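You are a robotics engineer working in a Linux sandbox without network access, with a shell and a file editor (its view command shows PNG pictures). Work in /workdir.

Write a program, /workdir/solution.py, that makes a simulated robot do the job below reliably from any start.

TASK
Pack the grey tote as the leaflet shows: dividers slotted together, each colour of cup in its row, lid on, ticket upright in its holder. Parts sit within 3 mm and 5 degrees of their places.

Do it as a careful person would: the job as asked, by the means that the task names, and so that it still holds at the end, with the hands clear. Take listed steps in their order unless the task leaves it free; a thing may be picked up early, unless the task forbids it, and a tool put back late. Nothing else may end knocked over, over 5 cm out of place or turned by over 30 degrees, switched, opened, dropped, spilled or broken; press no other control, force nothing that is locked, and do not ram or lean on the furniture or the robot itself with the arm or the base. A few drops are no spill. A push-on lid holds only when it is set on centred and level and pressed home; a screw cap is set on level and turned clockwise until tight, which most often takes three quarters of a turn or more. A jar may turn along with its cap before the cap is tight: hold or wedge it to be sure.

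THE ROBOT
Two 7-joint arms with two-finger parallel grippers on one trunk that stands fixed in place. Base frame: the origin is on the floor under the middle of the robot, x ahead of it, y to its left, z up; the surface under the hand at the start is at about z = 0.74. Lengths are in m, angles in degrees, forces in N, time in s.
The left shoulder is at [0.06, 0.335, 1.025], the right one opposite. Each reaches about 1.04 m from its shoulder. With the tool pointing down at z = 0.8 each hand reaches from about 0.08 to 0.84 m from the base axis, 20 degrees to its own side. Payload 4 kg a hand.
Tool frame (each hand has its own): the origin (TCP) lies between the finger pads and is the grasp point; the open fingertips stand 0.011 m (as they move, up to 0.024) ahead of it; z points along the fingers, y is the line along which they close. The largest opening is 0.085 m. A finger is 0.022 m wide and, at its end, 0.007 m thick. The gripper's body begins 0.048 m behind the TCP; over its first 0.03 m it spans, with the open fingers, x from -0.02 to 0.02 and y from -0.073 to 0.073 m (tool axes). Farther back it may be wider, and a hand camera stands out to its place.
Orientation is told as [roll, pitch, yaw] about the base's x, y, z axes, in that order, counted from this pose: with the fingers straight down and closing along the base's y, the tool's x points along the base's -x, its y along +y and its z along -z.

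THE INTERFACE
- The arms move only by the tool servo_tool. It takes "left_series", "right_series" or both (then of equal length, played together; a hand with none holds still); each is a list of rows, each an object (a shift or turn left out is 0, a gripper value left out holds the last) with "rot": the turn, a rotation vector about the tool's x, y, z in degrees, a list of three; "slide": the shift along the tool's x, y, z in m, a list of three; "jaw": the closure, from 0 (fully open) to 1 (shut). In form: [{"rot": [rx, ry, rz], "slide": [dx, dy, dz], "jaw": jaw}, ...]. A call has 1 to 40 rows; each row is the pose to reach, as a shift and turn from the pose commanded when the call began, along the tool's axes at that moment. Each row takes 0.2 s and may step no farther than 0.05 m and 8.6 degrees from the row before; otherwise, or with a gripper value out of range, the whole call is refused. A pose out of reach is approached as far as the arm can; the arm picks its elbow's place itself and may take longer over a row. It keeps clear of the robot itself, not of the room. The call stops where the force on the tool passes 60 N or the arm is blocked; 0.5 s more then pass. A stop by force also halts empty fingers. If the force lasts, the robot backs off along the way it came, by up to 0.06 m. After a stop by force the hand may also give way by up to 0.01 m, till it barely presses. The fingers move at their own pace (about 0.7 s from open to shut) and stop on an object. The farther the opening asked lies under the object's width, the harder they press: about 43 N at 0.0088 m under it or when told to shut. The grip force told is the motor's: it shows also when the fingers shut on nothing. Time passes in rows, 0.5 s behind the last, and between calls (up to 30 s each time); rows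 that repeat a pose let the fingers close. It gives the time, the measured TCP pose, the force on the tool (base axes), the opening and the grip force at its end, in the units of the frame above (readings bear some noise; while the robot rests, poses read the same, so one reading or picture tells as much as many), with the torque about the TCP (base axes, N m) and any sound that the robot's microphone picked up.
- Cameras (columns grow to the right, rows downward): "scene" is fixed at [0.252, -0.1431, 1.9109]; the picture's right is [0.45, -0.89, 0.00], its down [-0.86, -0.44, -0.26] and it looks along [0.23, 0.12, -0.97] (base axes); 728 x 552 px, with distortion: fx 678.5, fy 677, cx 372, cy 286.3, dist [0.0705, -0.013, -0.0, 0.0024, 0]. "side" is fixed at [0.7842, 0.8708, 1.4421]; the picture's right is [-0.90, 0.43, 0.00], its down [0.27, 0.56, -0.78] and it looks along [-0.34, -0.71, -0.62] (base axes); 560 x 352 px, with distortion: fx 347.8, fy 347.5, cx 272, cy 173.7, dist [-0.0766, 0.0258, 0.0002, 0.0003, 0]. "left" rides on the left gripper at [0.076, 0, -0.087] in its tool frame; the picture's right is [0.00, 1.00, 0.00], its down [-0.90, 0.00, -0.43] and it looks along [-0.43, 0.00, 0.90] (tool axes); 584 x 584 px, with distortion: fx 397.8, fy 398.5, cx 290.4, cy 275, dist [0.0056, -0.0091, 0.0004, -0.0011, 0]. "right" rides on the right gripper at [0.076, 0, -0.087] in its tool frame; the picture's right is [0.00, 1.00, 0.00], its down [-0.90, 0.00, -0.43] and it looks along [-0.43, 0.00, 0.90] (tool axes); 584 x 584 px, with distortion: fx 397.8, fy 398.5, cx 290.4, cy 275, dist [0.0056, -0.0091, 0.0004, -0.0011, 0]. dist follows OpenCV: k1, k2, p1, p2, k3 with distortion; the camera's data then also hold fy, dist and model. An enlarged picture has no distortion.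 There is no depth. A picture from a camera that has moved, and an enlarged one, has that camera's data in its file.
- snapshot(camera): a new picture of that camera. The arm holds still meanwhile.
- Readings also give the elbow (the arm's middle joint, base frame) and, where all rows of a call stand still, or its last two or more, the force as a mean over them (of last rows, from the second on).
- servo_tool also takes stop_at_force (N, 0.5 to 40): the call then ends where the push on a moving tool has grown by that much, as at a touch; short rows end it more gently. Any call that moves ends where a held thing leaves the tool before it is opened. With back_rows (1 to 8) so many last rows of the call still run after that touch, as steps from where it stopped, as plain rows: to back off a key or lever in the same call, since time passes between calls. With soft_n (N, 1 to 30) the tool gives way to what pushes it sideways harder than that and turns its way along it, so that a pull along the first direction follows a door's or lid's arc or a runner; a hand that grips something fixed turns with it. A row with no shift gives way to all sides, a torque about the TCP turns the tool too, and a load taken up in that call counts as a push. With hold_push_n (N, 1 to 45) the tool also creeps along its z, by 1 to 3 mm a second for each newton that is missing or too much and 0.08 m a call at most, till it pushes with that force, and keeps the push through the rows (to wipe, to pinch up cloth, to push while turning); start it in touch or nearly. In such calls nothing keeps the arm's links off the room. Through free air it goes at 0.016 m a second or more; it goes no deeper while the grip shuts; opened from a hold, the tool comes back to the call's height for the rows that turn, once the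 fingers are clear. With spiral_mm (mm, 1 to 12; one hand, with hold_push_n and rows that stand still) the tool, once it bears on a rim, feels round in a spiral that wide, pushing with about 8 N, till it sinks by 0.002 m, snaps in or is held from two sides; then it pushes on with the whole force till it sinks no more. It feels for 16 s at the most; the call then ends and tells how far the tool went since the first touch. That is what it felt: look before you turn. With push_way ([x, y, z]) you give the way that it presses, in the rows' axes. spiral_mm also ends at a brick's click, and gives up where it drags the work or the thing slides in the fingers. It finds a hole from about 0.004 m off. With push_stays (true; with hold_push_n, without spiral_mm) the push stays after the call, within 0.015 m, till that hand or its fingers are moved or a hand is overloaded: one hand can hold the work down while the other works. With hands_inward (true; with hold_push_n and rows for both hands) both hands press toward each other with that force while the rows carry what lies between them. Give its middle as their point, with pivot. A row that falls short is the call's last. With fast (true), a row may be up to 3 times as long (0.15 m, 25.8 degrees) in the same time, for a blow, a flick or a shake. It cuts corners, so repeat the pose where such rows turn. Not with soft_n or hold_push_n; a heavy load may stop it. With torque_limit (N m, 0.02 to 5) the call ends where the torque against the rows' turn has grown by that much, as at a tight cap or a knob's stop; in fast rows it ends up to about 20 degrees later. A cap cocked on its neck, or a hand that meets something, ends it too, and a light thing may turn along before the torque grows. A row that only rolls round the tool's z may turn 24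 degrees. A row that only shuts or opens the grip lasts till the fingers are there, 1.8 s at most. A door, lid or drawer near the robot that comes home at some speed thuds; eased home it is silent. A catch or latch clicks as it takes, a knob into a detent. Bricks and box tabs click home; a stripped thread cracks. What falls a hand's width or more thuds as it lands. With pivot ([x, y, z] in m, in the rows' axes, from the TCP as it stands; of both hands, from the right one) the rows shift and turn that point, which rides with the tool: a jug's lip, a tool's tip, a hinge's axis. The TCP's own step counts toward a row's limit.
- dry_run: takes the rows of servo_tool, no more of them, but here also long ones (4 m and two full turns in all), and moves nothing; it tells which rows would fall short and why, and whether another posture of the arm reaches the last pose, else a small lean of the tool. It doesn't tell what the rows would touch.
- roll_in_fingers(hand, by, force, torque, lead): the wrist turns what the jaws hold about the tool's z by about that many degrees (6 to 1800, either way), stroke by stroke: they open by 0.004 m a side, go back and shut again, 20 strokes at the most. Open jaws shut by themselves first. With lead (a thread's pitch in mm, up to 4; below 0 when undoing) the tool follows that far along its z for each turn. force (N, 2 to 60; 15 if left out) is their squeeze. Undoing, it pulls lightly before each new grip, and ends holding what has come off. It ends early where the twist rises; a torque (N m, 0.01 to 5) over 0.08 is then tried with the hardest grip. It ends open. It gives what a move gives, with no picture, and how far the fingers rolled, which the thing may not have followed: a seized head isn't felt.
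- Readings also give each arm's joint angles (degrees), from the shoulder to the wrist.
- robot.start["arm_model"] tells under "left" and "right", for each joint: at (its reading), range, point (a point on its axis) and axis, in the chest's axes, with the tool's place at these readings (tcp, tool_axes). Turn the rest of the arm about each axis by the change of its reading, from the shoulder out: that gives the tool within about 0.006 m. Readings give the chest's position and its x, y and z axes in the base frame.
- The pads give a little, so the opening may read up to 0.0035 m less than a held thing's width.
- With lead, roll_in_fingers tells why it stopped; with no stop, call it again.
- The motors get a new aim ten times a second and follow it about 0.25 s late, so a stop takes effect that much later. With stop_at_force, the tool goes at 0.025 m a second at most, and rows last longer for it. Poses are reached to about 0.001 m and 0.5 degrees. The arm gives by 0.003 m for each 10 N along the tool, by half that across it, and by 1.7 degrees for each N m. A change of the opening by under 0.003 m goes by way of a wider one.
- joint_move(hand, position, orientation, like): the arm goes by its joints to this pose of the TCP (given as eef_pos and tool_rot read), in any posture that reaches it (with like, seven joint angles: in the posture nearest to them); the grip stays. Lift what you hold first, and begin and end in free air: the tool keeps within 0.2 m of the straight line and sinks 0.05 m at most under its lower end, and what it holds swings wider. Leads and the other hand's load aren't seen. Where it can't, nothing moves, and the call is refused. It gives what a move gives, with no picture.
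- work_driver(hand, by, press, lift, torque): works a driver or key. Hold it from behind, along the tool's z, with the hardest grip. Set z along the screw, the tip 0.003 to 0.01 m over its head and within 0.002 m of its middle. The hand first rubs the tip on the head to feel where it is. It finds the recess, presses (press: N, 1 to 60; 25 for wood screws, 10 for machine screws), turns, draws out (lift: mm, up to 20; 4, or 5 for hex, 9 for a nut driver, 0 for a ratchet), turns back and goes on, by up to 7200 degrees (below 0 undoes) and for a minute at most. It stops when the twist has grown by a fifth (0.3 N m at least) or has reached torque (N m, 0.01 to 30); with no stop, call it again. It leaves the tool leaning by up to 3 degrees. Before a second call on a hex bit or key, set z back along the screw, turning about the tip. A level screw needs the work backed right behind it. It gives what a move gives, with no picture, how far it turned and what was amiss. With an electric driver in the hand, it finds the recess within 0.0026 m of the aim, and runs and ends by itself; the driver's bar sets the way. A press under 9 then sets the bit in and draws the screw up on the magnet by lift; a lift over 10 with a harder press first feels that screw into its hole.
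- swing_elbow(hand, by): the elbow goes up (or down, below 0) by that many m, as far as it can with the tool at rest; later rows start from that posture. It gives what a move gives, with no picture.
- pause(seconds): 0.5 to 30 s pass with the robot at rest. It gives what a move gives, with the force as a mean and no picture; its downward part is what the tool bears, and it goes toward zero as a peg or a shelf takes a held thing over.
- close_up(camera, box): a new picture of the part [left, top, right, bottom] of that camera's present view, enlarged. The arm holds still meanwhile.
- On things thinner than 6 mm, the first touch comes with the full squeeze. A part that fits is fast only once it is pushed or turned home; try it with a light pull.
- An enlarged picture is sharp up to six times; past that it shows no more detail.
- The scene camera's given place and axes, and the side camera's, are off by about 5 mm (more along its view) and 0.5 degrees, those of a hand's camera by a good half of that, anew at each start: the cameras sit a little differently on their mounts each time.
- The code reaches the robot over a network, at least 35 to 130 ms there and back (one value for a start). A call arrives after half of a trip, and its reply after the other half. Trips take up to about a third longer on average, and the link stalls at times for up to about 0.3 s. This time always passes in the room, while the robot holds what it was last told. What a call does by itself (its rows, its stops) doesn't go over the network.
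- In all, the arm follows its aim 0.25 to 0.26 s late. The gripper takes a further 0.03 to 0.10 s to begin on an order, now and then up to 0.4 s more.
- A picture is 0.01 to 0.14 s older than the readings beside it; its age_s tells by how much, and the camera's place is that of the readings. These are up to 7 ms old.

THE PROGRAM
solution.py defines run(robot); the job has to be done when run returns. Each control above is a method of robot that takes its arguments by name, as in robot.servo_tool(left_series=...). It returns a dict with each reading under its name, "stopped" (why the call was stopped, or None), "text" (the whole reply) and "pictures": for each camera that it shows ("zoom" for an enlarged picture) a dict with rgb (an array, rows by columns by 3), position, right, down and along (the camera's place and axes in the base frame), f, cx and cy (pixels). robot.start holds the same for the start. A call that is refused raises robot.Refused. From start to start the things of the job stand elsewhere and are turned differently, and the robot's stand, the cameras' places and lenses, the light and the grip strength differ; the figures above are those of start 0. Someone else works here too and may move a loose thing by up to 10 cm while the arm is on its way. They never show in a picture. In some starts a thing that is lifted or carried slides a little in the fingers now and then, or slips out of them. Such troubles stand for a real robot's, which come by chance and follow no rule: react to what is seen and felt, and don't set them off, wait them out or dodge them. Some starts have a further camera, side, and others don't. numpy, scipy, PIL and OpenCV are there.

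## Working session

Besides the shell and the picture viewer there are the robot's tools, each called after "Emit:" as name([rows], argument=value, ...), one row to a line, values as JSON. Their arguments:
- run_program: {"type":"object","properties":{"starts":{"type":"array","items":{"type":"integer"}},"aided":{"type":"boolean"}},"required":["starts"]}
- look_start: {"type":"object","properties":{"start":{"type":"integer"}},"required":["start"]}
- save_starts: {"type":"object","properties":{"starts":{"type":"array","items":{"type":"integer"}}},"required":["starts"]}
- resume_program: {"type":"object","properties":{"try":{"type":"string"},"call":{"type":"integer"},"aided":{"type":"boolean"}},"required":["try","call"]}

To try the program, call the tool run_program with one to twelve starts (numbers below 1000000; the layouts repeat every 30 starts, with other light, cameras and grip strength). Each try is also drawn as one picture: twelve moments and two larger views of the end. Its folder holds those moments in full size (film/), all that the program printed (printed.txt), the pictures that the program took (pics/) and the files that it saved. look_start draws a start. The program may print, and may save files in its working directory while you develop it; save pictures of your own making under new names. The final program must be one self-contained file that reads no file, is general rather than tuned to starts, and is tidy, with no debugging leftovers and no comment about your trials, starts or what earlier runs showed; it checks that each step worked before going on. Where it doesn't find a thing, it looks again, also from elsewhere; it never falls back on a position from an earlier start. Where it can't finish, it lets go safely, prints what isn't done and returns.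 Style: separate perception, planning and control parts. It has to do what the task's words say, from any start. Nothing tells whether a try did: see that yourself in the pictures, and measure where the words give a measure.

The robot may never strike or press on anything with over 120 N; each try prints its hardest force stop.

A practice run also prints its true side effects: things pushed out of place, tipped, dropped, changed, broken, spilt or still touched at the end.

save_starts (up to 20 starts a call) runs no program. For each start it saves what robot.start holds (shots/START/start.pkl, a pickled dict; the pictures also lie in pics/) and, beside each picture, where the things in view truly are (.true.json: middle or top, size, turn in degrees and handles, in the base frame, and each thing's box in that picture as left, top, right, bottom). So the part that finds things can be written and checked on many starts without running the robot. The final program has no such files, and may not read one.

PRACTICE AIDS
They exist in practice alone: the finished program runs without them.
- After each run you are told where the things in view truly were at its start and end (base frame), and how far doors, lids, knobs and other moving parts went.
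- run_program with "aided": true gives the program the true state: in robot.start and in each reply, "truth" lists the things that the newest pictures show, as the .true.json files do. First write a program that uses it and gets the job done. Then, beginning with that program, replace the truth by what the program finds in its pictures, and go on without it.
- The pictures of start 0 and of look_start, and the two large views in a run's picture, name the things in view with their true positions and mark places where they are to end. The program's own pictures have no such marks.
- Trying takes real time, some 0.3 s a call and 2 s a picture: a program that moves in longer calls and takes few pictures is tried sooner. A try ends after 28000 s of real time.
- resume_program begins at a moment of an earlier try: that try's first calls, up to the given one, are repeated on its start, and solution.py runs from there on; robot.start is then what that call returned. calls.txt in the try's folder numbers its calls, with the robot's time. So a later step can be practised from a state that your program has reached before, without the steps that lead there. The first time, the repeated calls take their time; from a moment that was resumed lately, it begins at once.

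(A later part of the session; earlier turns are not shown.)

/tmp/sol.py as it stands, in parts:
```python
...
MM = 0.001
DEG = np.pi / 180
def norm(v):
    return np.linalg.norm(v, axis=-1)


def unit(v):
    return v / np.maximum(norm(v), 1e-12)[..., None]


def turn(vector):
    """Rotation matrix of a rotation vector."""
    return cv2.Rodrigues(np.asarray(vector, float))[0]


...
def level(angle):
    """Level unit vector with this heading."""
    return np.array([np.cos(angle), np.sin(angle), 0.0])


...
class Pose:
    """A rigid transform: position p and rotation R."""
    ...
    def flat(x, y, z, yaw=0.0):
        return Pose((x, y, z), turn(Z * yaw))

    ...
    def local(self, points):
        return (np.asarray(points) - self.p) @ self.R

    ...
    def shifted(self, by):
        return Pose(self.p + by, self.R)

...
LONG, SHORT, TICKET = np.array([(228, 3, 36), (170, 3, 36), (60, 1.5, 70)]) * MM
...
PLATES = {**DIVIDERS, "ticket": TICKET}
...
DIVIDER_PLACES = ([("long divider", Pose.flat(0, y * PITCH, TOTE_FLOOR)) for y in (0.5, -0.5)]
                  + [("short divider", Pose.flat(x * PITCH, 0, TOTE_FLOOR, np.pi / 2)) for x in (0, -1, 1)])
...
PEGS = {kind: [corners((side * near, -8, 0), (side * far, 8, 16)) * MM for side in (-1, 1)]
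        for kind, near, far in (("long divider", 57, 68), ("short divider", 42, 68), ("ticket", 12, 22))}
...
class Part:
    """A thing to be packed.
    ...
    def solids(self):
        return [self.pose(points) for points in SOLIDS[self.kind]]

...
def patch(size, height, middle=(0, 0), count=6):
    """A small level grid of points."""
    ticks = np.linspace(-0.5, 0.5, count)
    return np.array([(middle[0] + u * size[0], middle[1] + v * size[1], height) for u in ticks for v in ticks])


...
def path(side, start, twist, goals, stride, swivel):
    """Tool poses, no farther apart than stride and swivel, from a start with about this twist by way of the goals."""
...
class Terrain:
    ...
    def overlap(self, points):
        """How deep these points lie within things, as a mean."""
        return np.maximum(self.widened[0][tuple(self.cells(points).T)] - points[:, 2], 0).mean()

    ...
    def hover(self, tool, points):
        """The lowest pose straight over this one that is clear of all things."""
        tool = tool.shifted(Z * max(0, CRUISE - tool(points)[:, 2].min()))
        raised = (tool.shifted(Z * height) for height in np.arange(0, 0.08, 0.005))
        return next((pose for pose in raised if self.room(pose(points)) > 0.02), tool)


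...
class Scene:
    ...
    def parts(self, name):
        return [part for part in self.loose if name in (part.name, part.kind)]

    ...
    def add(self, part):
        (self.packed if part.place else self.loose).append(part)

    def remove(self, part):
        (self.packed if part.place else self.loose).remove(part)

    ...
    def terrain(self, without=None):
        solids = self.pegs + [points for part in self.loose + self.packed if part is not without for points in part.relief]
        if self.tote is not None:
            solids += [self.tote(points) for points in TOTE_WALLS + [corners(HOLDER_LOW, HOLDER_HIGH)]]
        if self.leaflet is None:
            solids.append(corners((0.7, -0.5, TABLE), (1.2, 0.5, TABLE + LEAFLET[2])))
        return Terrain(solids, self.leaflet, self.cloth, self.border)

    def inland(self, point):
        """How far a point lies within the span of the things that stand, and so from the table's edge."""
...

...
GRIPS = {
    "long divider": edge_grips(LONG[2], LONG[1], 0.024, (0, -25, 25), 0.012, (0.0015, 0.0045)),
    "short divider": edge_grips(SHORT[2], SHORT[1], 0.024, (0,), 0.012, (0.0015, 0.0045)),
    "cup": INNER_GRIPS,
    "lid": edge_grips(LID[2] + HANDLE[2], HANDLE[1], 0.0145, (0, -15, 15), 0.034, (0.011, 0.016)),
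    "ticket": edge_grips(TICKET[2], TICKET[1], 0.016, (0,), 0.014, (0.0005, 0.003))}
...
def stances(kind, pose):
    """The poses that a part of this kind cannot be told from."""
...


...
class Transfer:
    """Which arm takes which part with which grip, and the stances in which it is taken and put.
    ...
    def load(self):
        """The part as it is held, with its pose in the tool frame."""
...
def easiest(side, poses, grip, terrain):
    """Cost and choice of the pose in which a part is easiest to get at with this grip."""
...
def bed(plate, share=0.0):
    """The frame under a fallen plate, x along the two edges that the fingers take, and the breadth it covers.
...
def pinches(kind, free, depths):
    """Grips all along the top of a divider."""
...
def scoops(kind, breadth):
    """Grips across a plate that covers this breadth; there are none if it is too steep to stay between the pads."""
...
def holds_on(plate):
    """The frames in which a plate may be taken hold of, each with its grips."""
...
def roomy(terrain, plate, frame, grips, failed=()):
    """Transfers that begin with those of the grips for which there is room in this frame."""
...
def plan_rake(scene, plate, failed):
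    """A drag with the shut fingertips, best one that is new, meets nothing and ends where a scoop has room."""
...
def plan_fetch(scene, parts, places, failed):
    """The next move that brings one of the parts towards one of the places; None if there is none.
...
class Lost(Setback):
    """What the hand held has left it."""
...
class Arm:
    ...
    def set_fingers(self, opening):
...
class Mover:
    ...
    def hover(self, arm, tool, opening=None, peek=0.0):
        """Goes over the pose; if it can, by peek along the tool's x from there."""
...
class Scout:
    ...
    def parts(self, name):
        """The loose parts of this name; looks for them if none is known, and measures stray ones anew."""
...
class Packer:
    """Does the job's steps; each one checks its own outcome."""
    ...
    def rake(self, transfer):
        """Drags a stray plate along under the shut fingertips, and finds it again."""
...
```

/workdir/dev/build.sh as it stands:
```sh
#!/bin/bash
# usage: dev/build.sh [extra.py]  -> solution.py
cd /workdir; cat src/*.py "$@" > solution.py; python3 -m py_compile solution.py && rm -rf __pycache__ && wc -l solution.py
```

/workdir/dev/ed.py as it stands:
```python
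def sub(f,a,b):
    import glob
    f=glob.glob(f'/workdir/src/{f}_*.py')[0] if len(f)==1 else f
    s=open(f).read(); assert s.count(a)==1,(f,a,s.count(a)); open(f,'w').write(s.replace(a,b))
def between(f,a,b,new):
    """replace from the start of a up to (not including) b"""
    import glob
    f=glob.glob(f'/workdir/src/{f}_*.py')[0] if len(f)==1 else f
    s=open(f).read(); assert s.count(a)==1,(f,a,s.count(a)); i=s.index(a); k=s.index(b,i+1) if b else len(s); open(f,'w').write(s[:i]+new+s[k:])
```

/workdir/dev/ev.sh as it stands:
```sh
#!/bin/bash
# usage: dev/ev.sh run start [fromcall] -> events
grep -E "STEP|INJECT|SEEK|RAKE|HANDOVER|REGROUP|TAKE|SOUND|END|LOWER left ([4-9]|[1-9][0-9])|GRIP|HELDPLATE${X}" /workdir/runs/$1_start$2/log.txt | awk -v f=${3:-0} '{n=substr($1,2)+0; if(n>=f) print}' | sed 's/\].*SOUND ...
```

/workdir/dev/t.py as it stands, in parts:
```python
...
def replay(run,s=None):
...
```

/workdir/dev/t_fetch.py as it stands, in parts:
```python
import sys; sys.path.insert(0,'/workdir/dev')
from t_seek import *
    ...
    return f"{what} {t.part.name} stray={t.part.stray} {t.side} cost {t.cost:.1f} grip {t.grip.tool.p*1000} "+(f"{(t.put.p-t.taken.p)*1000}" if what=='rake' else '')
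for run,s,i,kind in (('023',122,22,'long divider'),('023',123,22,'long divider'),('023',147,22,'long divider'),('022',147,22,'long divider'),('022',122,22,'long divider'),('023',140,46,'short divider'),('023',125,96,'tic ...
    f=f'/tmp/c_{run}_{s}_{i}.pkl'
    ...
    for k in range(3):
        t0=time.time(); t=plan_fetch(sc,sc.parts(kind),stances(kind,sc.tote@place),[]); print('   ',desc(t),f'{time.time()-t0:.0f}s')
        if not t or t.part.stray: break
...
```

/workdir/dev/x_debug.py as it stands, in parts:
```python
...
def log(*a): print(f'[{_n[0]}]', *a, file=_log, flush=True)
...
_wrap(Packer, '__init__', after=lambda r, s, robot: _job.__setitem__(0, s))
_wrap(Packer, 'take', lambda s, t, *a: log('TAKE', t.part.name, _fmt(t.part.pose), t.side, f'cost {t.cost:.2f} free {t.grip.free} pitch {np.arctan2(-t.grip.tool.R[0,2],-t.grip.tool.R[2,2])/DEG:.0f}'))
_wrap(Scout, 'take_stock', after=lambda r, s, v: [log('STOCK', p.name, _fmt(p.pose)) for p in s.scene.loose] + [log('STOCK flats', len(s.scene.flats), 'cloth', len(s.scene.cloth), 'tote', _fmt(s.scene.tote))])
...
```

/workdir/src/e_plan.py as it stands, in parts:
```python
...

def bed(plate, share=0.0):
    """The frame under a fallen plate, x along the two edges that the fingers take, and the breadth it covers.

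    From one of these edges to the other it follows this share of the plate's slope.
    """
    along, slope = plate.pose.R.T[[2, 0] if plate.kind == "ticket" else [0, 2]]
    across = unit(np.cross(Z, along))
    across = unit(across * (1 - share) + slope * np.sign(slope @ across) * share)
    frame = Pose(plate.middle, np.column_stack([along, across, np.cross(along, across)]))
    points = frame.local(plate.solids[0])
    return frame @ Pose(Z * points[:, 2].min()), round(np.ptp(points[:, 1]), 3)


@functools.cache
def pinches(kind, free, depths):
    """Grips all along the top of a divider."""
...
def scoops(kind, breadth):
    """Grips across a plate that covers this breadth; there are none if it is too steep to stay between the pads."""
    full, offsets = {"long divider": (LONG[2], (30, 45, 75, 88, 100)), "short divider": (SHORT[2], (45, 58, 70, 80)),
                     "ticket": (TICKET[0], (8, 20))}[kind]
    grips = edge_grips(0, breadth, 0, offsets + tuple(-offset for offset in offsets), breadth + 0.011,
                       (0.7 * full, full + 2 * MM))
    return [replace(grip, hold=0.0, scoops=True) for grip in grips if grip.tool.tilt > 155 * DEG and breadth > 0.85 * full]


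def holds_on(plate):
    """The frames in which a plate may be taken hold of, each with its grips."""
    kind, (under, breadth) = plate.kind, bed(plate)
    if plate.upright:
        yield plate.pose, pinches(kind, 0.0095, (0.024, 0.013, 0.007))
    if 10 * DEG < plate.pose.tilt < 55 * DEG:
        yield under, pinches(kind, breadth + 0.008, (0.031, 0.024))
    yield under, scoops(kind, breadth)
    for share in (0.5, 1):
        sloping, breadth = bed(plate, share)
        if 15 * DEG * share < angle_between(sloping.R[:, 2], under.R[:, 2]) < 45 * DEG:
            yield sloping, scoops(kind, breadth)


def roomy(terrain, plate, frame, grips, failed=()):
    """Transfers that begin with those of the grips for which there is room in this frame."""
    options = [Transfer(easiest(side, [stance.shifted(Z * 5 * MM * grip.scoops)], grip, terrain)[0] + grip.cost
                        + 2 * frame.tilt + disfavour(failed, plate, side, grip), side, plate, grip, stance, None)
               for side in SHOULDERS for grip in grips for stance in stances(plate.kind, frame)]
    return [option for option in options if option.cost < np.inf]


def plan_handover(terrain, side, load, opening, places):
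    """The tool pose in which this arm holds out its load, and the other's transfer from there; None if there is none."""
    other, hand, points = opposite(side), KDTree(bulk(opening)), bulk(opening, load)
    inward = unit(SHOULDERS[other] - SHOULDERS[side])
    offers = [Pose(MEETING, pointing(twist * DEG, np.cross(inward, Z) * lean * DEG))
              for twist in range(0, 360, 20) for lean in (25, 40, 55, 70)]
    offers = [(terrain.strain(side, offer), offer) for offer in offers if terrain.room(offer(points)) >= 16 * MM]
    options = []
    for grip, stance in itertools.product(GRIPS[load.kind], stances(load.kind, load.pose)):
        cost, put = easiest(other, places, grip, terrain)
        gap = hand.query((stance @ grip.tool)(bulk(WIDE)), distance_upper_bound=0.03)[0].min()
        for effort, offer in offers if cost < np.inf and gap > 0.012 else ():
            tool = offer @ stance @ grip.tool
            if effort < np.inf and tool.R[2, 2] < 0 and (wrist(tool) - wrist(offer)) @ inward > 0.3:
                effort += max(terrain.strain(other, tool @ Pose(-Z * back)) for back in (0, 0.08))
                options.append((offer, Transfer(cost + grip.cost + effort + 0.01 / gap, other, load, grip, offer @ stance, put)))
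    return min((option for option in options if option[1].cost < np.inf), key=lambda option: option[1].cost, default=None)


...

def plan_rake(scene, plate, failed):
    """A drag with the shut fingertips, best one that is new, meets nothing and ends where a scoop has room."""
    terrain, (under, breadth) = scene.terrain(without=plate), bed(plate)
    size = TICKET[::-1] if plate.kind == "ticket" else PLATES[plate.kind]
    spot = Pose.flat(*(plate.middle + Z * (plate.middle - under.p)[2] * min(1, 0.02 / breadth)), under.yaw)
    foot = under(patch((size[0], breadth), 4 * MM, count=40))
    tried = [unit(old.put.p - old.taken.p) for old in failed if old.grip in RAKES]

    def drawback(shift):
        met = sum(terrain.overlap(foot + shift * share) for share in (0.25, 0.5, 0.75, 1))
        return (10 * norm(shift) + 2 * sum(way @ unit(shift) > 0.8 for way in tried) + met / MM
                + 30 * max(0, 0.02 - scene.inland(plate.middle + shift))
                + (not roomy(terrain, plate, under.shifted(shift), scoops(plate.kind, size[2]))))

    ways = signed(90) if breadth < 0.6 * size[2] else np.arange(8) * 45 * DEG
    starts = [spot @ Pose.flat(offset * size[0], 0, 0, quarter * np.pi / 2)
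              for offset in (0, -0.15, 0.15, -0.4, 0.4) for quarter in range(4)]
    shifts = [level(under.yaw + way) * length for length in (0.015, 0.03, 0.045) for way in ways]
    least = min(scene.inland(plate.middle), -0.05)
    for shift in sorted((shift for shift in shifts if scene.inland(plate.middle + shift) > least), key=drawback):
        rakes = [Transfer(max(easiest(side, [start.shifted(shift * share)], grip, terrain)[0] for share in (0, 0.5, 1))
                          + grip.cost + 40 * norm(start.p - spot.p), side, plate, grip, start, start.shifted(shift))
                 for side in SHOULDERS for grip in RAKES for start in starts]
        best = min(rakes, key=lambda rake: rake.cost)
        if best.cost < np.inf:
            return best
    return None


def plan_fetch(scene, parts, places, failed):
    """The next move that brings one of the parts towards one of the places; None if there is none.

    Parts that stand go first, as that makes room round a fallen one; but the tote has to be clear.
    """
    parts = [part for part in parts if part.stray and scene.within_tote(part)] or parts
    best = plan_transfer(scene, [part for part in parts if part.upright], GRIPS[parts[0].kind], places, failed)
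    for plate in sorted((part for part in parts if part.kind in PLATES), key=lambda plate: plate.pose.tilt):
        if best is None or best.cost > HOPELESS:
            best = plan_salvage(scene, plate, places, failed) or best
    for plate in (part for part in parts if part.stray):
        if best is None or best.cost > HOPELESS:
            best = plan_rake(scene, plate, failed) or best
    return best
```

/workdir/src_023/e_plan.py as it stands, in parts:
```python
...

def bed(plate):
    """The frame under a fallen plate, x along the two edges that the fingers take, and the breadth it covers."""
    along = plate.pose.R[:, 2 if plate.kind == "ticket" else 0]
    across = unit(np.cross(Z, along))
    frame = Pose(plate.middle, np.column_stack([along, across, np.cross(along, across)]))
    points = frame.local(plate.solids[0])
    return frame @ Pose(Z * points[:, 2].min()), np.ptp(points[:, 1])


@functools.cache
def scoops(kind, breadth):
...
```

```bash
cd /workdir; cat > /tmp/e2.py <<'EOF'
import sys; sys.path.insert(0,'/workdir/dev')
from ed import *
between('e','def plan_rake','def plan_fetch','''def plan_rake(scene, plate, failed):
    """A drag with the shut fingertips, best one that is new, meets nothing and ends where there is room for a hold."""
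    terrain, (under, breadth) = scene.terrain(without=plate), bed(plate)
    length = TICKET[2] if plate.kind == "ticket" else PLATES[plate.kind][0]
    spot = Pose.flat(*(plate.middle + Z * (plate.middle - under.p)[2] * min(1, 0.02 / breadth)), under.yaw)
    foot = under(patch((length, breadth), 4 * MM, count=40))
    tried = [unit(old.put.p - old.taken.p) for old in failed if old.grip in RAKES]

    def drawback(shift):
        met = sum(terrain.overlap(foot + step) for step in np.linspace(0 * Z, shift, round(norm(shift) / 0.005)))
        room = any(roomy(terrain, plate, frame.shifted(shift), grips[:30]) for frame, grips in holds_on(plate))
        return (10 * norm(shift) + 2 * sum(way @ unit(shift) > 0.8 for way in tried) + met / MM + (not room)
                + 30 * max(0, 0.02 - scene.inland(plate.middle + shift)))

    starts = [spot @ Pose.flat(offset * length, 0, 0, quarter * np.pi / 2)
              for offset in (0, -0.15, 0.15, -0.4, 0.4) for quarter in range(4)]
    shifts = [level(under.yaw + eighth * np.pi / 4) * far for far in (0.02, 0.04) for eighth in range(8)]
    least = min(scene.inland(plate.middle), -0.05)
    for shift in sorted((shift for shift in shifts if scene.inland(plate.middle + shift) > least), key=drawback):
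        rakes = [Transfer(max(easiest(side, [start.shifted(shift * share)], grip, terrain)[0] for share in (0, 0.5, 1))
                          + grip.cost + 40 * norm(start.p - spot.p), side, plate, grip, start, start.shifted(shift))
                 for side in SHOULDERS for grip in RAKES for start in starts]
        best = min(rakes, key=lambda rake: rake.cost)
        if best.cost < np.inf:
            return best
    return None


''')
sub('e','pinches(kind, 0.0095, (0.024, 0.013, 0.007))','pinches(kind, 0.0095, (0.013, 0.007, 0.024))')
EOF
python3 /tmp/e2.py && dev/build.sh dev/x_debug.py dev/x_slips.py; timeout 550 python3 dev/t_fetch.py | grep -A2 "_123\|123\|141"
cat > dev/t_lean.py <<'EOF'
"""plans for synthetic leaning/flat plates in the racks of recorded starts"""
import sys; sys.path.insert(0,'/workdir/dev')
from t_seek import *
def desc(t):
    if not t: return None
    what='rake' if t.grip in RAKES else 'scoop' if t.grip.scoops else f'pinch f{t.grip.free*1000:.0f} {"direct" if t.put else "relay"}'
    return f"{what}{'' if t.part.stray else ' NEIGHBOUR'} c{t.cost:.1f} x{t.grip.tool.p[0]*1000:.0f}"+(f" {(t.put.p-t.taken.p)[:2]*1000}" if what=='rake' else '')
for run,s in [a.split(':') for a in sys.argv[1:]]:
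    base=replay(run,s)[20].scene; plates=[q for q in base.loose if q.kind in PLATES]
    for kind,nth in (('long divider',0),('short divider',0),('short divider',1)):
        for ang in (-71,-50,-33,33,50,71):
            sc=replace(base,loose=list(base.loose),pegs=[q.pose(x) for q in plates for x in PEGS[q.kind]])
            mine=sorted(sc.parts(kind),key=lambda q:q.pose.p[0]); old=mine[nth]
            for q in mine+(sc.parts('long divider') if kind!='long divider' else []): sc.remove(q)
            sg=np.sign(old.pose.R[0,1]); a=ang*DEG
            # rests on the board and over the peg's corner
            y=sg*np.sign(ang)*(8*MM-15*MM*np.tan(abs(a))) if abs(ang)<60 else 0
            pose=old.pose@Pose((0,y-sg*np.sign(ang)*0.0,0.0015),turn(X*-a*sg))
            p=Part(kind,pose,stray=True); sc.add(p)
            place={'long divider':DIVIDER_PLACES[1][1],'short divider':DIVIDER_PLACES[2][1]}[kind]
            t0=time.time(); t=plan_fetch(sc,sc.parts(kind),stances(kind,sc.tote@place),[]); print(s,kind[0],nth,ang,desc(t),f'{time.time()-t0:.0f}s',flush=True)
EOF
timeout 500 python3 dev/t_lean.py 024:122 024:147 024:140 | paste - - - | cut -c1-170
```

```text
2567 solution.py
023 123 [615.4 314.3 747.4] yaw 86.30 tilt 0.11
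    rake long divider stray=True left cost 1.0 grip [-8.34  0.   22.92] [ -2.58 -39.92   0.  ] 3s
023 147 [514.7 348.1 749.6] yaw 88.70 tilt 64.78
--
022 141 [457.9 212.1 783.4] yaw -101.35 tilt 178.20
    top f0.012 direct=True long divider stray=False left cost 0.8 grip [ 0.   0.  36.5]  0s
    rake long divider stray=True left cost 2.3 grip [-4.24  0.   24.02] [ 11.08 -16.65   0.  ] 1s
122 l 0 -71 scoop c2.6 x30 1s	122 l 0 -50 scoop c4.3 x-100 1s	122 l 0 -33 scoop c4.7 x-100 2s
122 l 0 33 pinch f12 direct c0.6 x0 0s	122 l 0 50 pinch f38 relay c4.7 x-103 2s	122 l 0 71 scoop c2.3 x30 1s
122 s 0 -71 rake c0.4 x-4 [-14.12 -14.17] 3s	122 s 0 -50 pinch f38 direct c1.3 x0 0s	122 s 0 -33 pinch f30 direct c1.2 x0 1s
122 s 0 33 pinch f12 direct c0.7 x0 0s	122 s 0 50 pinch f38 direct c1.4 x0 1s	122 s 0 71 rake c0.6 x0 [ 14.17 -14.12] 4s
122 s 1 -71 rake c0.6 x-4 [-14.18  14.1 ] 3s	122 s 1 -50 scoop c2.5 x45 1s	122 s 1 -33 pinch f30 direct c2.1 x0 1s
122 s 1 33 pinch f30 direct c3.0 x6 1s	122 s 1 50 pinch f38 direct c3.0 x6 1s	122 s 1 71 rake c1.7 x0 [14.1  14.18] 2s
147 l 0 -71 scoop c2.8 x27 1s	147 l 0 -50 scoop c4.3 x-100 1s	147 l 0 -33 scoop c4.7 x-100 1s
147 l 0 33 pinch f12 direct c0.6 x0 0s	147 l 0 50 pinch f38 relay c4.7 x-103 2s	147 l 0 71 scoop c1.8 x-30 1s
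147 s 0 -71 rake c0.4 x-4 [-13.8   14.48] 3s	147 s 0 -50 pinch f38 direct c1.5 x0 1s	147 s 0 -33 pinch f30 direct c1.4 x0 1s
147 s 0 33 pinch f12 direct c0.7 x0 0s	147 s 0 50 pinch f38 direct c1.5 x0 0s	147 s 0 71 rake c1.4 x-4 [14.48 13.8 ] 3s
147 s 1 -71 rake c0.6 x-4 [-13.8   14.48] 4s	147 s 1 -50 scoop c2.5 x45 1s	147 s 1 -33 pinch f30 direct c2.0 x-6 1s
147 s 1 33 pinch f10 direct c4.4 x-6 1s	147 s 1 50 pinch f38 direct c2.7 x-6 1s	147 s 1 71 rake c1.9 x0 [14.48 13.8 ] 4s
140 l 0 -71 scoop c3.5 x-88 2s	140 l 0 -50 scoop c4.3 x-100 1s	140 l 0 -33 pinch f30 relay c4.6 x-100 1s
140 l 0 33 pinch f12 direct c0.7 x0 0s	140 l 0 50 pinch f38 relay c4.4 x-100 1s	140 l 0 71 scoop c1.8 x30 1s
140 s 0 -71 rake c0.4 x-4 [-14.36 -13.92] 2s	140 s 0 -50 pinch f38 direct c1.3 x0 1s	140 s 0 -33 pinch f12 direct c2.2 x-10 0s
140 s 0 33 pinch f12 direct c0.7 x0 0s	140 s 0 50 pinch f38 direct c1.4 x0 1s	140 s 0 71 rake c0.8 x0 [14.36 13.92] 2s
140 s 1 -71 rake c0.5 x-4 [-14.34 -13.94] 3s	140 s 1 -50 scoop c2.5 x45 1s	140 s 1 -33 pinch f12 direct c2.6 x-10 0s
140 s 1 33 pinch f30 direct c3.3 x-8 1s	140 s 1 50 pinch f38 direct c2.7 x-6 0s	140 s 1 71 rake c1.8 x0 [14.34 13.94] 3s
```

```bash
cd /workdir; cat > /tmp/e3.py <<'EOF'
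import sys; sys.path.insert(0,'/workdir/dev')
from ed import *
between('e','def bed(','@functools.cache\ndef pinches','''def bed(plate):
    """The frame under a fallen plate, level across the two edges that the fingers take, and the breadth it covers."""
    along = plate.pose.R[:, 2 if plate.kind == "ticket" else 0]
    across = unit(np.cross(Z, along))
    frame = Pose(plate.middle, np.column_stack([along, across, np.cross(along, across)]))
    points = frame.local(plate.solids[0])
    return frame @ Pose(Z * points[:, 2].min()), round(np.ptp(points[:, 1]), 3)


''')
between('e','''    yield under, scoops(kind, breadth)
''','def roomy','''    yield under, scoops(kind, breadth)


''')
sub('e','(SHORT[2], (45, 58, 70, 80))','(SHORT[2], (15, 45, 58, 70, 80))')
sub('e','''    for grip, stance in itertools.product(GRIPS[load.kind], stances(load.kind, load.pose)):
''','''    grips = GRIPS[load.kind] + pinches(load.kind, 0.012, (0.024,))
    for grip, stance in itertools.product(grips, stances(load.kind, load.pose)):
''')
EOF
python3 /tmp/e3.py && dev/build.sh dev/x_debug.py dev/x_slips.py; timeout 500 python3 dev/t_lean.py 024:122 024:147 024:140 | paste - - - | cut -c1-170
```

```text
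2560 solution.py
122 l 0 -71 scoop c4.2 x-85 2s	122 l 0 -50 pinch f38 relay c4.8 x-103 6s	122 l 0 -33 pinch f30 relay c4.8 x-103 6s
122 l 0 33 pinch f12 direct c0.6 x0 0s	122 l 0 50 pinch f38 relay c4.7 x-103 5s	122 l 0 71 scoop c2.3 x30 1s
122 s 0 -71 scoop c1.1 x-15 1s	122 s 0 -50 pinch f38 direct c1.3 x0 0s	122 s 0 -33 pinch f30 direct c1.2 x0 1s
122 s 0 33 pinch f12 direct c0.7 x0 0s	122 s 0 50 pinch f38 direct c1.4 x0 0s	122 s 0 71 scoop c1.0 x15 1s
122 s 1 -71 scoop c1.3 x15 1s	122 s 1 -50 pinch f38 direct c3.0 x6 1s	122 s 1 -33 pinch f30 direct c2.1 x0 1s
122 s 1 33 pinch f30 direct c3.0 x6 1s	122 s 1 50 pinch f38 direct c3.0 x6 1s	122 s 1 71 scoop c1.0 x12 1s
147 l 0 -71 None 5s	147 l 0 -50 pinch f38 relay c4.8 x-100 1s	147 l 0 -33 pinch f30 relay c4.8 x-100 1s
147 l 0 33 pinch f12 direct c0.6 x0 0s	147 l 0 50 pinch f38 relay c4.0 x-100 1s	147 l 0 71 scoop c1.8 x-30 1s
147 s 0 -71 scoop c1.3 x-15 1s	147 s 0 -50 pinch f38 direct c1.5 x0 0s	147 s 0 -33 pinch f30 direct c1.4 x0 0s
147 s 0 33 pinch f12 direct c0.7 x0 0s	147 s 0 50 pinch f38 direct c1.5 x0 0s	147 s 0 71 scoop c1.4 x15 1s
147 s 1 -71 scoop c1.2 x15 1s	147 s 1 -50 pinch f38 direct c2.8 x-6 0s	147 s 1 -33 pinch f30 direct c2.0 x-6 1s
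147 s 1 33 pinch f10 direct c4.4 x-6 1s	147 s 1 50 pinch f38 direct c2.7 x-6 0s	147 s 1 71 scoop c1.0 x15 1s
140 l 0 -71 None 4s	140 l 0 -50 pinch f38 relay c4.4 x-100 1s	140 l 0 -33 pinch f30 relay c4.6 x-100 1s
140 l 0 33 pinch f12 direct c0.7 x0 0s	140 l 0 50 pinch f38 relay c4.4 x-100 1s	140 l 0 71 scoop c1.8 x30 1s
140 s 0 -71 scoop c1.1 x-18 1s	140 s 0 -50 pinch f38 direct c1.3 x0 0s	140 s 0 -33 pinch f12 direct c2.2 x-10 0s
140 s 0 33 pinch f12 direct c0.7 x0 0s	140 s 0 50 pinch f38 direct c1.4 x0 0s	140 s 0 71 scoop c1.2 x15 1s
140 s 1 -71 scoop c1.0 x15 1s	140 s 1 -50 pinch f38 direct c2.8 x-6 0s	140 s 1 -33 pinch f12 direct c2.6 x-10 0s
140 s 1 33 pinch f30 direct c3.3 x-8 1s	140 s 1 50 pinch f38 direct c2.7 x-6 0s	140 s 1 71 scoop c0.9 x15 1s
```

```bash
cd /workdir; cat > dev/x_slips.py <<'EOF'

# ---- development only: plates only, each dropped once
_steps, _take, _dropped = Packer.steps, Packer.take, set()
Packer.steps = lambda s: [(n, f) for n, f in _steps(s) if 'cup' not in n and 'lid' not in n]
def _take2(s, t, place=None):
    arm = _take(s, t, place)
    if id(place) not in _dropped:
        _dropped.add(id(place)); rng = np.random.default_rng([int(arm.robot.start['left_eef_pos'][0] * 1e4), len(_dropped)])
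        mode = rng.choice(['straight', 'aside', 'tilted'], p=[.2, .45, .35]); log('INJECT', mode)
        tool = arm.aim
        if mode != 'straight': tool = tool.shifted(np.append(rng.normal(0, 0.006, 2), 0))
        if mode == 'tilted': tool = tool @ Pose(R=turn(X * rng.choice([-1, 1]) * rng.uniform(3, 10) * DEG + Z * rng.normal(0, 1.5) * DEG))
        try: s.mover.hover(arm, tool)
        except Setback: pass
        arm.set_fingers(0.02); raise Lost('injected')
    return arm
Packer.take = _take2
EOF
python3 - <<'EOF'
import sys; sys.path.insert(0,'/workdir/dev')
from ed import *
sub('/workdir/dev/x_debug.py',"f'cost {t.cost:.2f} free {t.grip.free} pitch","f'c{t.cost:.1f} x{t.grip.tool.p[0]*1000:.0f}{\"S\" if t.grip.scoops else \"\" if t.put else \"R\"} free {t.grip.free*1000:.0f} pitch")
EOF
dev/build.sh dev/x_debug.py dev/x_slips.py
```

```text
2559 solution.py
```

Emit:
run_program(starts=[122,123,147,140,126,125])

```text
start 122: the program ran to its end; ended at 1257 s after 630 calls; force stops 0; side effects: tote short on the floor; picture: runs/025_start122/film.png
truly, at the start (base frame, m): grey tote middle [0.605, 0.057, 0.769], turned -102.0 degrees; long divider middle [0.52, 0.371, 0.766], turned -90.0 degrees; long divider middle [0.547, 0.371, 0.766], turned -90.0 degrees; short divider middle [0.44, 0.408, 0.766], turned -90.0 degrees; short divider middle [0.467, 0.408, 0.766], turned -90.0 degrees; short divider middle [0.494, 0.371, 0.766], turned -90.0 degrees; white tasting cup middle [0.705, -0.411, 0.771], turned -27.0 degrees; white tasting cup middle [0.534, -0.125, 0.761], turned 4.0 degrees; white tasting cup middle [0.446, 0.001, 0.763], turned -168.0 degrees; white tasting cup middle [0.541, -0.492, 0.763], turned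 -169.0 degrees; green tasting cup middle [0.636, -0.144, 0.763], turned 29.0 degrees; green tasting cup middle [0.625, -0.269, 0.771], turned 31.0 degrees; green tasting cup middle [0.559, -0.382, 0.771], turned 142.0 degrees; green tasting cup middle [0.459, -0.196, 0.771], turned -149.0 degrees; blue tasting cup middle [0.48, -0.421, 0.771], turned 2.0 degrees; blue tasting cup middle [0.707, -0.126, 0.763], turned 4.0 degrees
truly, at the end (base frame, m): grey tote middle [0.606, 0.051, 0.769], turned -102.0 degrees; long divider middle [0.581, 0.056, 0.762], turned -102.0 degrees; long divider middle [0.638, 0.045, 0.762], turned 78.0 degrees; short divider middle [0.321, 0.513, 0.001], turned 94.0 degrees; short divider middle [0.474, 0.409, 0.766], turned -91.0 degrees; short divider middle [0.609, 0.05, 0.762], turned 168.0 degrees; white tasting cup middle [0.705, -0.411, 0.771], turned -27.0 degrees; white tasting cup middle [0.534, -0.125, 0.761], turned 4.0 degrees; white tasting cup middle [0.446, 0.001, 0.763], turned -168.0 degrees; white tasting cup middle [0.541, -0.492, 0.763], turned -169.0 degrees; green tasting cup middle [0.636, -0.144, 0.763], turned 29.0 degrees; green tasting cup middle [0.625, -0.269, 0.771], turned 31.0 degrees; green tasting cup middle [0.559, -0.382, 0.771], turned 142.0 degrees; green tasting cup middle [0.459, -0.196, 0.771], turned -149.0 degrees; blue tasting cup middle [0.48, -0.421, 0.771], turned 2.0 degrees; blue tasting cup middle [0.707, -0.126, 0.763], turned 4.0 degrees
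a long divider: injected
a long divider: the long divider does not go in
a long divider: the long divider does not go in
a long divider: the fingers missed the long divider
a long divider: the long divider is no longer where it was
a long divider: injected
a short divider: injected
a short divider: injected
a short divider: the short divider is no longer where it was
a short divider: the short divider is no longer where it was
a short divider: the short divider is no longer where it was
a short divider: the short divider is no longer where it was
a short divider: the short divider is no longer where it was
a short divider: the short divider is no longer where it was
a short divider: the short divider is no longer where it was
Not done: a short divider, a short divider, the ticket

start 123: the program ran to its end; ended at 1718 s after 739 calls; force stops 0; side effects: none; picture: runs/025_start123/film.png
truly, at the start (base frame, m): grey tote middle [0.566, -0.041, 0.769], turned -17.0 degrees; long divider middle [0.602, 0.313, 0.766], turned -94.0 degrees; long divider middle [0.629, 0.312, 0.766], turned -94.0 degrees; short divider middle [0.525, 0.356, 0.766], turned -94.0 degrees; short divider middle [0.552, 0.354, 0.766], turned -94.0 degrees; short divider middle [0.576, 0.315, 0.766], turned -94.0 degrees; white tasting cup middle [0.421, -0.266, 0.763], turned -87.0 degrees; white tasting cup middle [0.495, -0.42, 0.771], turned 161.0 degrees; white tasting cup middle [0.514, -0.588, 0.761], turned 11.0 degrees; white tasting cup middle [0.619, -0.573, 0.763], turned -66.0 degrees; green tasting cup middle [0.654, -0.341, 0.771], turned 152.0 degrees; green tasting cup middle [0.733, -0.592, 0.763], turned -172.0 degrees; green tasting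 cup middle [0.754, -0.482, 0.771], turned 60.0 degrees; green tasting cup middle [0.886, -0.372, 0.763], turned 68.0 degrees; blue tasting cup middle [0.636, -0.442, 0.771], turned 64.0 degrees; blue tasting cup middle [0.511, -0.242, 0.763], turned 103.0 degrees
truly, at the end (base frame, m): grey tote middle [0.57, -0.045, 0.769], turned -17.0 degrees; long divider middle [0.562, -0.069, 0.762], turned -17.0 degrees; long divider middle [0.579, -0.014, 0.762], turned 163.0 degrees; short divider middle [0.571, -0.042, 0.762], turned 73.0 degrees; short divider middle [0.624, -0.057, 0.776], turned 66.0 degrees; short divider middle [0.515, -0.025, 0.762], turned 73.0 degrees; white tasting cup middle [0.421, -0.266, 0.763], turned -87.0 degrees; white tasting cup middle [0.495, -0.42, 0.771], turned 161.0 degrees; white tasting cup middle [0.514, -0.588, 0.761], turned 11.0 degrees; white tasting cup middle [0.619, -0.573, 0.763], turned -66.0 degrees; green tasting cup middle [0.654, -0.341, 0.771], turned 152.0 degrees; green tasting cup middle [0.733, -0.592, 0.763], turned -172.0 degrees; green tasting cup middle [0.754, -0.482, 0.771], turned 60.0 degrees; green tasting cup middle [0.886, -0.372, 0.763], turned 68.0 degrees; blue tasting cup middle [0.636, -0.442, 0.771], turned 64.0 degrees; blue tasting cup middle [0.511, -0.242, 0.763], turned 103.0 degrees
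a long divider: injected
a long divider: injected
a short divider: injected
a short divider: injected
a short divider: the short divider is no longer where it was
a short divider: the fingers missed the short divider
a short divider: the fingers missed the short divider
a short divider: injected
a short divider: the right arm did not get there: it fell short
while recovering: the right arm did not get there: it fell short
a short divider: the short divider is no longer where it was
a short divider: the short divider is no longer where it was
a short divider: the short divider is no longer where it was
a short divider: the fingers missed the short divider
a short divider: the short divider is no longer where it was
a short divider: the short divider is no longer where it was
Not done: a short divider, the ticket

start 147: the program ran to its end; ended at 1974 s after 725 calls; force stops 0; side effects: tote short on the floor; picture: runs/025_start147/film.png
truly, at the start (base frame, m): grey tote middle [0.542, 0.039, 0.769], turned -91.0 degrees; long divider middle [0.481, 0.354, 0.766], turned -91.0 degrees; long divider middle [0.508, 0.353, 0.766], turned -91.0 degrees; short divider middle [0.403, 0.393, 0.766], turned -91.0 degrees; short divider middle [0.429, 0.393, 0.766], turned -91.0 degrees; short divider middle [0.455, 0.354, 0.766], turned -91.0 degrees; white tasting cup middle [0.614, -0.459, 0.763], turned -20.0 degrees; white tasting cup middle [0.439, -0.424, 0.771], turned -92.0 degrees; white tasting cup middle [0.388, -0.038, 0.763], turned -44.0 degrees; white tasting cup middle [0.739, -0.444, 0.763], turned -69.0 degrees; green tasting cup middle [0.488, -0.241, 0.771], turned -93.0 degrees; green tasting cup middle [0.605,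 -0.24, 0.771], turned -96.0 degrees; green tasting cup middle [0.702, -0.199, 0.771], turned -3.0 degrees; green tasting cup middle [0.461, -0.133, 0.763], turned -130.0 degrees; blue tasting cup middle [0.37, -0.467, 0.763], turned -87.0 degrees; blue tasting cup middle [0.847, -0.252, 0.763], turned -56.0 degrees
truly, at the end (base frame, m): grey tote middle [0.543, 0.037, 0.769], turned -91.0 degrees; long divider middle [0.518, 0.037, 0.762], turned 89.0 degrees; long divider middle [0.576, 0.036, 0.762], turned 89.0 degrees; short divider middle [0.471, 0.385, 0.001], turned -48.0 degrees; short divider middle [0.548, 0.095, 0.762], turned 179.0 degrees; short divider middle [0.547, 0.037, 0.762], turned 179.0 degrees; white tasting cup middle [0.614, -0.459, 0.763], turned -20.0 degrees; white tasting cup middle [0.439, -0.424, 0.771], turned -92.0 degrees; white tasting cup middle [0.388, -0.038, 0.763], turned -44.0 degrees; white tasting cup middle [0.739, -0.444, 0.763], turned -69.0 degrees; green tasting cup middle [0.488, -0.241, 0.771], turned -93.0 degrees; green tasting cup middle [0.605, -0.24, 0.771], turned -96.0 degrees; green tasting cup middle [0.702, -0.199, 0.771], turned -3.0 degrees; green tasting cup middle [0.461, -0.133, 0.763], turned -130.0 degrees; blue tasting cup middle [0.37, -0.467, 0.763], turned -87.0 degrees; blue tasting cup middle [0.847, -0.252, 0.763], turned -56.0 degrees
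a long divider: injected
a long divider: injected
a short divider: injected
a short divider: injected
a short divider: the fingers missed the short divider
a short divider: the short divider is no longer where it was
a short divider: no short divider is in sight
a short divider: no short divider is in sight
a short divider: no short divider is in sight
a short divider: no short divider is in sight
a short divider: no short divider is in sight
a short divider: no short divider is in sight
Not done: a short divider, the ticket

start 140: the program ran to its end; ended at 1199 s after 501 calls; force stops 0; side effects: none; picture: runs/025_start140/film.png
truly, at the start (base frame, m): grey tote middle [0.527, 0.06, 0.769], turned 172.0 degrees; long divider middle [0.509, 0.413, 0.766], turned -91.0 degrees; long divider middle [0.535, 0.413, 0.766], turned -91.0 degrees; short divider middle [0.43, 0.452, 0.766], turned -91.0 degrees; short divider middle [0.456, 0.451, 0.766], turned -91.0 degrees; short divider middle [0.482, 0.414, 0.766], turned -91.0 degrees; white tasting cup middle [0.382, -0.438, 0.763], turned 15.0 degrees; white tasting cup middle [0.521, -0.208, 0.771], turned 106.0 degrees; white tasting cup middle [0.449, -0.099, 0.763], turned 75.0 degrees; white tasting cup middle [0.502, -0.486, 0.763], turned 117.0 degrees; green tasting cup middle [0.356, -0.211, 0.761], turned 76.0 degrees; green tasting cup middle [0.696, -0.097, 0.763], turned -4.0 degrees; green tasting cup middle [0.893, -0.32, 0.763], turned 179.0 degrees; green tasting cup middle [0.701, 0.031, 0.763], turned 82.0 degrees; blue tasting cup middle [0.686, -0.477, 0.761], turned -3.0 degrees; blue tasting cup middle [0.613, -0.293, 0.771], turned -31.0 degrees
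truly, at the end (base frame, m): grey tote middle [0.527, 0.06, 0.769], turned 172.0 degrees; long divider middle [0.522, 0.405, 0.78], turned -91.0 degrees; long divider middle [0.525, 0.413, 0.766], turned -91.0 degrees; short divider middle [0.42, 0.454, 0.766], turned -92.0 degrees; short divider middle [0.447, 0.454, 0.766], turned -92.0 degrees; short divider middle [0.471, 0.415, 0.766], turned -92.0 degrees; white tasting cup middle [0.382, -0.438, 0.763], turned 15.0 degrees; white tasting cup middle [0.521, -0.208, 0.771], turned 106.0 degrees; white tasting cup middle [0.449, -0.099, 0.763], turned 75.0 degrees; white tasting cup middle [0.502, -0.486, 0.763], turned 117.0 degrees; green tasting cup middle [0.356, -0.211, 0.761], turned 76.0 degrees; green tasting cup middle [0.696, -0.097, 0.763], turned -4.0 degrees; green tasting cup middle [0.893, -0.32, 0.763], turned 179.0 degrees; green tasting cup middle [0.701, 0.031, 0.763], turned 82.0 degrees; blue tasting cup middle [0.686, -0.477, 0.761], turned -3.0 degrees; blue tasting cup middle [0.613, -0.293, 0.771], turned -31.0 degrees
a long divider: injected
a long divider: the fingers missed the long divider
a long divider: no arm can bring a long divider to its place
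a long divider: no arm can bring a long divider to its place
a long divider: the fingers missed the long divider
a long divider: the fingers missed the long divider
a long divider: the long divider is no longer where it was
a long divider: the long divider is no longer where it was
Not done: a long divider, a long divider, a short divider, a short divider, a short divider, the ticket

start 126: the program ran to its end; ended at 891 s after 392 calls; force stops 0; side effects: none; picture: runs/025_start126/film.png
truly, at the start (base frame, m): grey tote middle [0.687, -0.044, 0.769], turned 79.0 degrees; long divider middle [0.568, 0.267, 0.766], turned -91.0 degrees; long divider middle [0.595, 0.266, 0.766], turned -91.0 degrees; short divider middle [0.489, 0.306, 0.766], turned -91.0 degrees; short divider middle [0.516, 0.305, 0.766], turned -91.0 degrees; short divider middle [0.542, 0.267, 0.766], turned -91.0 degrees; white tasting cup middle [0.688, -0.294, 0.771], turned 31.0 degrees; white tasting cup middle [0.847, -0.589, 0.763], turned 78.0 degrees; white tasting cup middle [0.946, -0.404, 0.763], turned 86.0 degrees; white tasting cup middle [0.554, -0.39, 0.771], turned 160.0 degrees; green tasting cup middle [0.523, -0.113, 0.763], turned -54.0 degrees; green tasting cup middle [0.698, -0.589, 0.763], turned -62.0 degrees; green tasting cup middle [0.566, -0.475, 0.771], turned -142.0 degrees; green tasting cup middle [0.87, -0.44, 0.763], turned -99.0 degrees; blue tasting cup middle [0.507, -0.221, 0.763], turned 65.0 degrees; blue tasting cup middle [0.47, -0.494, 0.763], turned -85.0 degrees
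truly, at the end (base frame, m): grey tote middle [0.687, -0.043, 0.769], turned 79.0 degrees; long divider middle [0.656, -0.037, 0.762], turned -101.0 degrees; long divider middle [0.713, -0.049, 0.762], turned 79.0 degrees; short divider middle [0.485, 0.299, 0.766], turned -91.0 degrees; short divider middle [0.511, 0.299, 0.766], turned -91.0 degrees; short divider middle [0.537, 0.261, 0.766], turned -91.0 degrees; white tasting cup middle [0.688, -0.294, 0.771], turned 31.0 degrees; white tasting cup middle [0.847, -0.589, 0.763], turned 78.0 degrees; white tasting cup middle [0.946, -0.404, 0.763], turned 86.0 degrees; white tasting cup middle [0.554, -0.39, 0.771], turned 160.0 degrees; green tasting cup middle [0.523, -0.113, 0.763], turned -54.0 degrees; green tasting cup middle [0.698, -0.589, 0.763], turned -62.0 degrees; green tasting cup middle [0.566, -0.475, 0.771], turned -142.0 degrees; green tasting cup middle [0.87, -0.44, 0.763], turned -99.0 degrees; blue tasting cup middle [0.507, -0.221, 0.763], turned 65.0 degrees; blue tasting cup middle [0.47, -0.494, 0.763], turned -85.0 degrees
a long divider: injected
a long divider: injected
a long divider: the long divider does not go in
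while recovering: the long divider slipped in the fingers
a long divider: the long divider is no longer where it was
a long divider: no arm can bring a long divider to its place
a long divider: no arm can bring a long divider to its place
a long divider: no arm can bring a long divider to its place
a long divider: no arm can bring a long divider to its place
a long divider: no arm can bring a long divider to its place
Not done: a long divider, a short divider, a short divider, a short divider, the ticket

start 125: the program ran to its end; ended at 1693 s after 737 calls; force stops 0; side effects: tote short on the floor; picture: runs/025_start125/film.png
truly, at the start (base frame, m): grey tote middle [0.6, 0.063, 0.769], turned -168.0 degrees; long divider middle [0.584, 0.352, 0.766], turned -90.0 degrees; long divider middle [0.611, 0.352, 0.766], turned -90.0 degrees; short divider middle [0.505, 0.39, 0.766], turned -90.0 degrees; short divider middle [0.531, 0.39, 0.766], turned -90.0 degrees; short divider middle [0.558, 0.352, 0.766], turned -90.0 degrees; white tasting cup middle [0.52, -0.481, 0.763], turned -111.0 degrees; white tasting cup middle [0.656, -0.487, 0.763], turned 173.0 degrees; white tasting cup middle [0.509, -0.215, 0.771], turned 91.0 degrees; white tasting cup middle [0.793, -0.476, 0.763], turned -53.0 degrees; green tasting cup middle [0.455, -0.301, 0.761], turned -92.0 degrees; green tasting cup middle [0.789, -0.327, 0.771], turned -71.0 degrees; green tasting cup middle [0.563, -0.379, 0.771], turned -169.0 degrees; green tasting cup middle [0.785, -0.134, 0.763], turned -23.0 degrees; blue tasting cup middle [0.55, -0.114, 0.763], turned 145.0 degrees; blue tasting cup middle [0.788, 0.039, 0.763], turned 74.0 degrees
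truly, at the end (base frame, m): grey tote middle [0.621, 0.07, 0.769], turned -163.0 degrees; long divider middle [0.63, 0.039, 0.762], turned -163.0 degrees; long divider middle [0.613, 0.095, 0.762], turned -163.0 degrees; short divider middle [0.092, 0.306, 0.001], turned -44.0 degrees; short divider middle [0.678, 0.084, 0.762], turned 107.0 degrees; short divider middle [0.622, 0.067, 0.762], turned 107.0 degrees; white tasting cup middle [0.52, -0.481, 0.763], turned -111.0 degrees; white tasting cup middle [0.656, -0.487, 0.763], turned 173.0 degrees; white tasting cup middle [0.509, -0.215, 0.771], turned 91.0 degrees; white tasting cup middle [0.793, -0.476, 0.763], turned -53.0 degrees; green tasting cup middle [0.455, -0.301, 0.761], turned -92.0 degrees; green tasting cup middle [0.789, -0.327, 0.771], turned -71.0 degrees; green tasting cup middle [0.563, -0.379, 0.771], turned -169.0 degrees; green tasting cup middle [0.785, -0.134, 0.763], turned -23.0 degrees; blue tasting cup middle [0.55, -0.114, 0.763], turned 145.0 degrees; blue tasting cup middle [0.788, 0.039, 0.763], turned 74.0 degrees
a long divider: injected
a long divider: injected
a long divider: the long divider does not go in
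a long divider: the long divider is not in its place
a short divider: injected
a short divider: the short divider is no longer where it was
a short divider: injected
a short divider: no short divider is in sight
a short divider: no short divider is in sight
a short divider: the short divider is no longer where it was
a short divider: no arm can bring a short divider to its place
a short divider: injected
a short divider: the fingers missed the short divider
a short divider: the fingers missed the short divider
a short divider: the fingers missed the short divider
Not done: a short divider, the ticket
```

```bash
cd /workdir; sed -i 's/GRIP|HELDPLATE/GRIP|MEASURE|HELDPLATE/' dev/ev.sh; N=62 dev/ev.sh 025 122 | grep -v "STEP the first\|STEP bring"
```

```text
[53] STEP a long
[53] TAKE long [521.4 370.8 746.6] yaw -89.8 tilt 0.1 left c1.1 x0 f12 p-0
[57] MEASURE long [520.3 370.2 748. ] yaw -90.0 tilt 0.0 shift [-1.  -0.6  1.4]
[59] MEASURE long [520.  369.8 747.9] yaw -90.1 tilt 0.0 shift [-0.4 -0.4 -0. ]
[65] GRIP 2.6
[66] INJECT aside
[68] REGROUP injected
[75] SEEK long [522.  367.3 759.2] yaw 89.9 tilt 51.2
[81] MEASURE long [522.4 369.1 759.5] yaw 90.0 tilt 51.2 shift [0.4 1.8 0.3]
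[81] TAKE long [547.9 370.8 746.8] yaw 90.2 tilt 0.1 left c1.3 x-3 f12 p-10
[83] MEASURE long [547.8 370.3 748.2] yaw 90.0 tilt 0.0 shift [-0.1 -0.5  1.4]
[85] MEASURE long [546.6 369.9 748.2] yaw 90.0 tilt 0.0 shift [-1.2 -0.4  0. ]
[96] GRIP 3.2
[101] LOWER left 20.6
[101] REGROUP the long does not go in
[108] LOWER left 10.1
[129] MEASURE long [522.5 368.3 760.2] yaw 90.0 tilt 51.1 shift [ 0.1 -0.8  0.7]
[129] TAKE long [546.6 369.8 754.3] yaw 89.9 tilt 0.2 left c1.5 x0 f12 p-0
[131] MEASURE long [546.8 369.8 748. ] yaw 89.7 tilt 0.0 shift [ 0.1  0.  -6.2]
[133] MEASURE long [546.8 369.1 748. ] yaw 89.6 tilt 0.0 shift [ 0.1 -0.7 -0. ]
[148] GRIP 2.8
[156] LOWER left 28.2
[156] REGROUP the long does not go in
[167] LOWER left 10.9
[232] MEASURE long [519.2 368.5 761.8] yaw 89.6 tilt 51.0 shift [-3.4  0.2  1.6]
[232] TAKE long [543.1 368.9 755.5] yaw -90.4 tilt 0.3 left c2.8 x3 f12 p10
[234] MEASURE long [543.7 371.6 748.2] yaw -90.5 tilt 0.0 shift [ 0.7  2.7 -7.3]
[236] MEASURE long [543.1 371.  748.2] yaw -90.6 tilt 0.0 shift [-0.7 -0.6  0. ]
[242] GRIP 3.0
[257] STEP a long
[264] MEASURE long [519.9 368.6 760.6] yaw 89.5 tilt 52.5 shift [ 0.7  0.1 -1.3]
[264] TAKE long [519.9 368.6 760.6] yaw 89.5 tilt 52.5 left c1.8 x0 f38 p-0
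[271] GRIP 9.3
[271] REGROUP the fingers missed the long
[286] SEEK long [518.8 371.9 743.1] yaw 89.4 tilt 29.3
[286] REGROUP the long is no longer where it was
[292] MEASURE long [518.8 369.5 743.9] yaw 89.2 tilt 27.9 shift [ 0.1 -2.5  0.8]
[292] TAKE long [518.8 369.5 743.9] yaw 89.2 tilt 27.9 right c7.3 x106R f27 p20
[301] GRIP 2.8
[302] INJECT aside
[304] SOUND heard: thud
[304] REGROUP injected
[313] SEEK long [513.1 360.8 747.6] yaw 88.8 tilt 0.7
[319] MEASURE long [512.7 361.  747.1] yaw 88.9 tilt 0.8 shift [-0.4  0.3 -0.6]
[319] TAKE long [512.7 361.  747.1] yaw 88.9 tilt 0.8 right c6.0 x106R f10 p20
[332] GRIP 2.8
[333] HANDOVER
[348] GRIP 3.3
[365] STEP a short
[365] TAKE short [494.7 370.7 746.4] yaw -89.6 tilt 0.1 left c1.3 x0 f12 p-0
[368] MEASURE short [501.9 370.4 748.1] yaw -90.8 tilt 0.0 shift [ 7.2 -0.3  1.7]
[370] MEASURE short [501.5 369.7 748.1] yaw -90.8 tilt 0.0 shift [-0.5 -0.7 -0. ]
[376] GRIP 2.7
[377] INJECT aside
[379] REGROUP injected
[387] SEEK short [505.3 374.2 761.5] yaw 88.7 tilt 0.3
[393] MEASURE short [505.8 373.9 762.3] yaw 88.5 tilt 0.2 shift [ 0.5 -0.3  0.9]
[393] TAKE short [505.8 373.9 762.3] yaw 88.5 tilt 0.2 left c0.9 x0 f12 p-0
[403] GRIP 3.0
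[419] STEP a short
```

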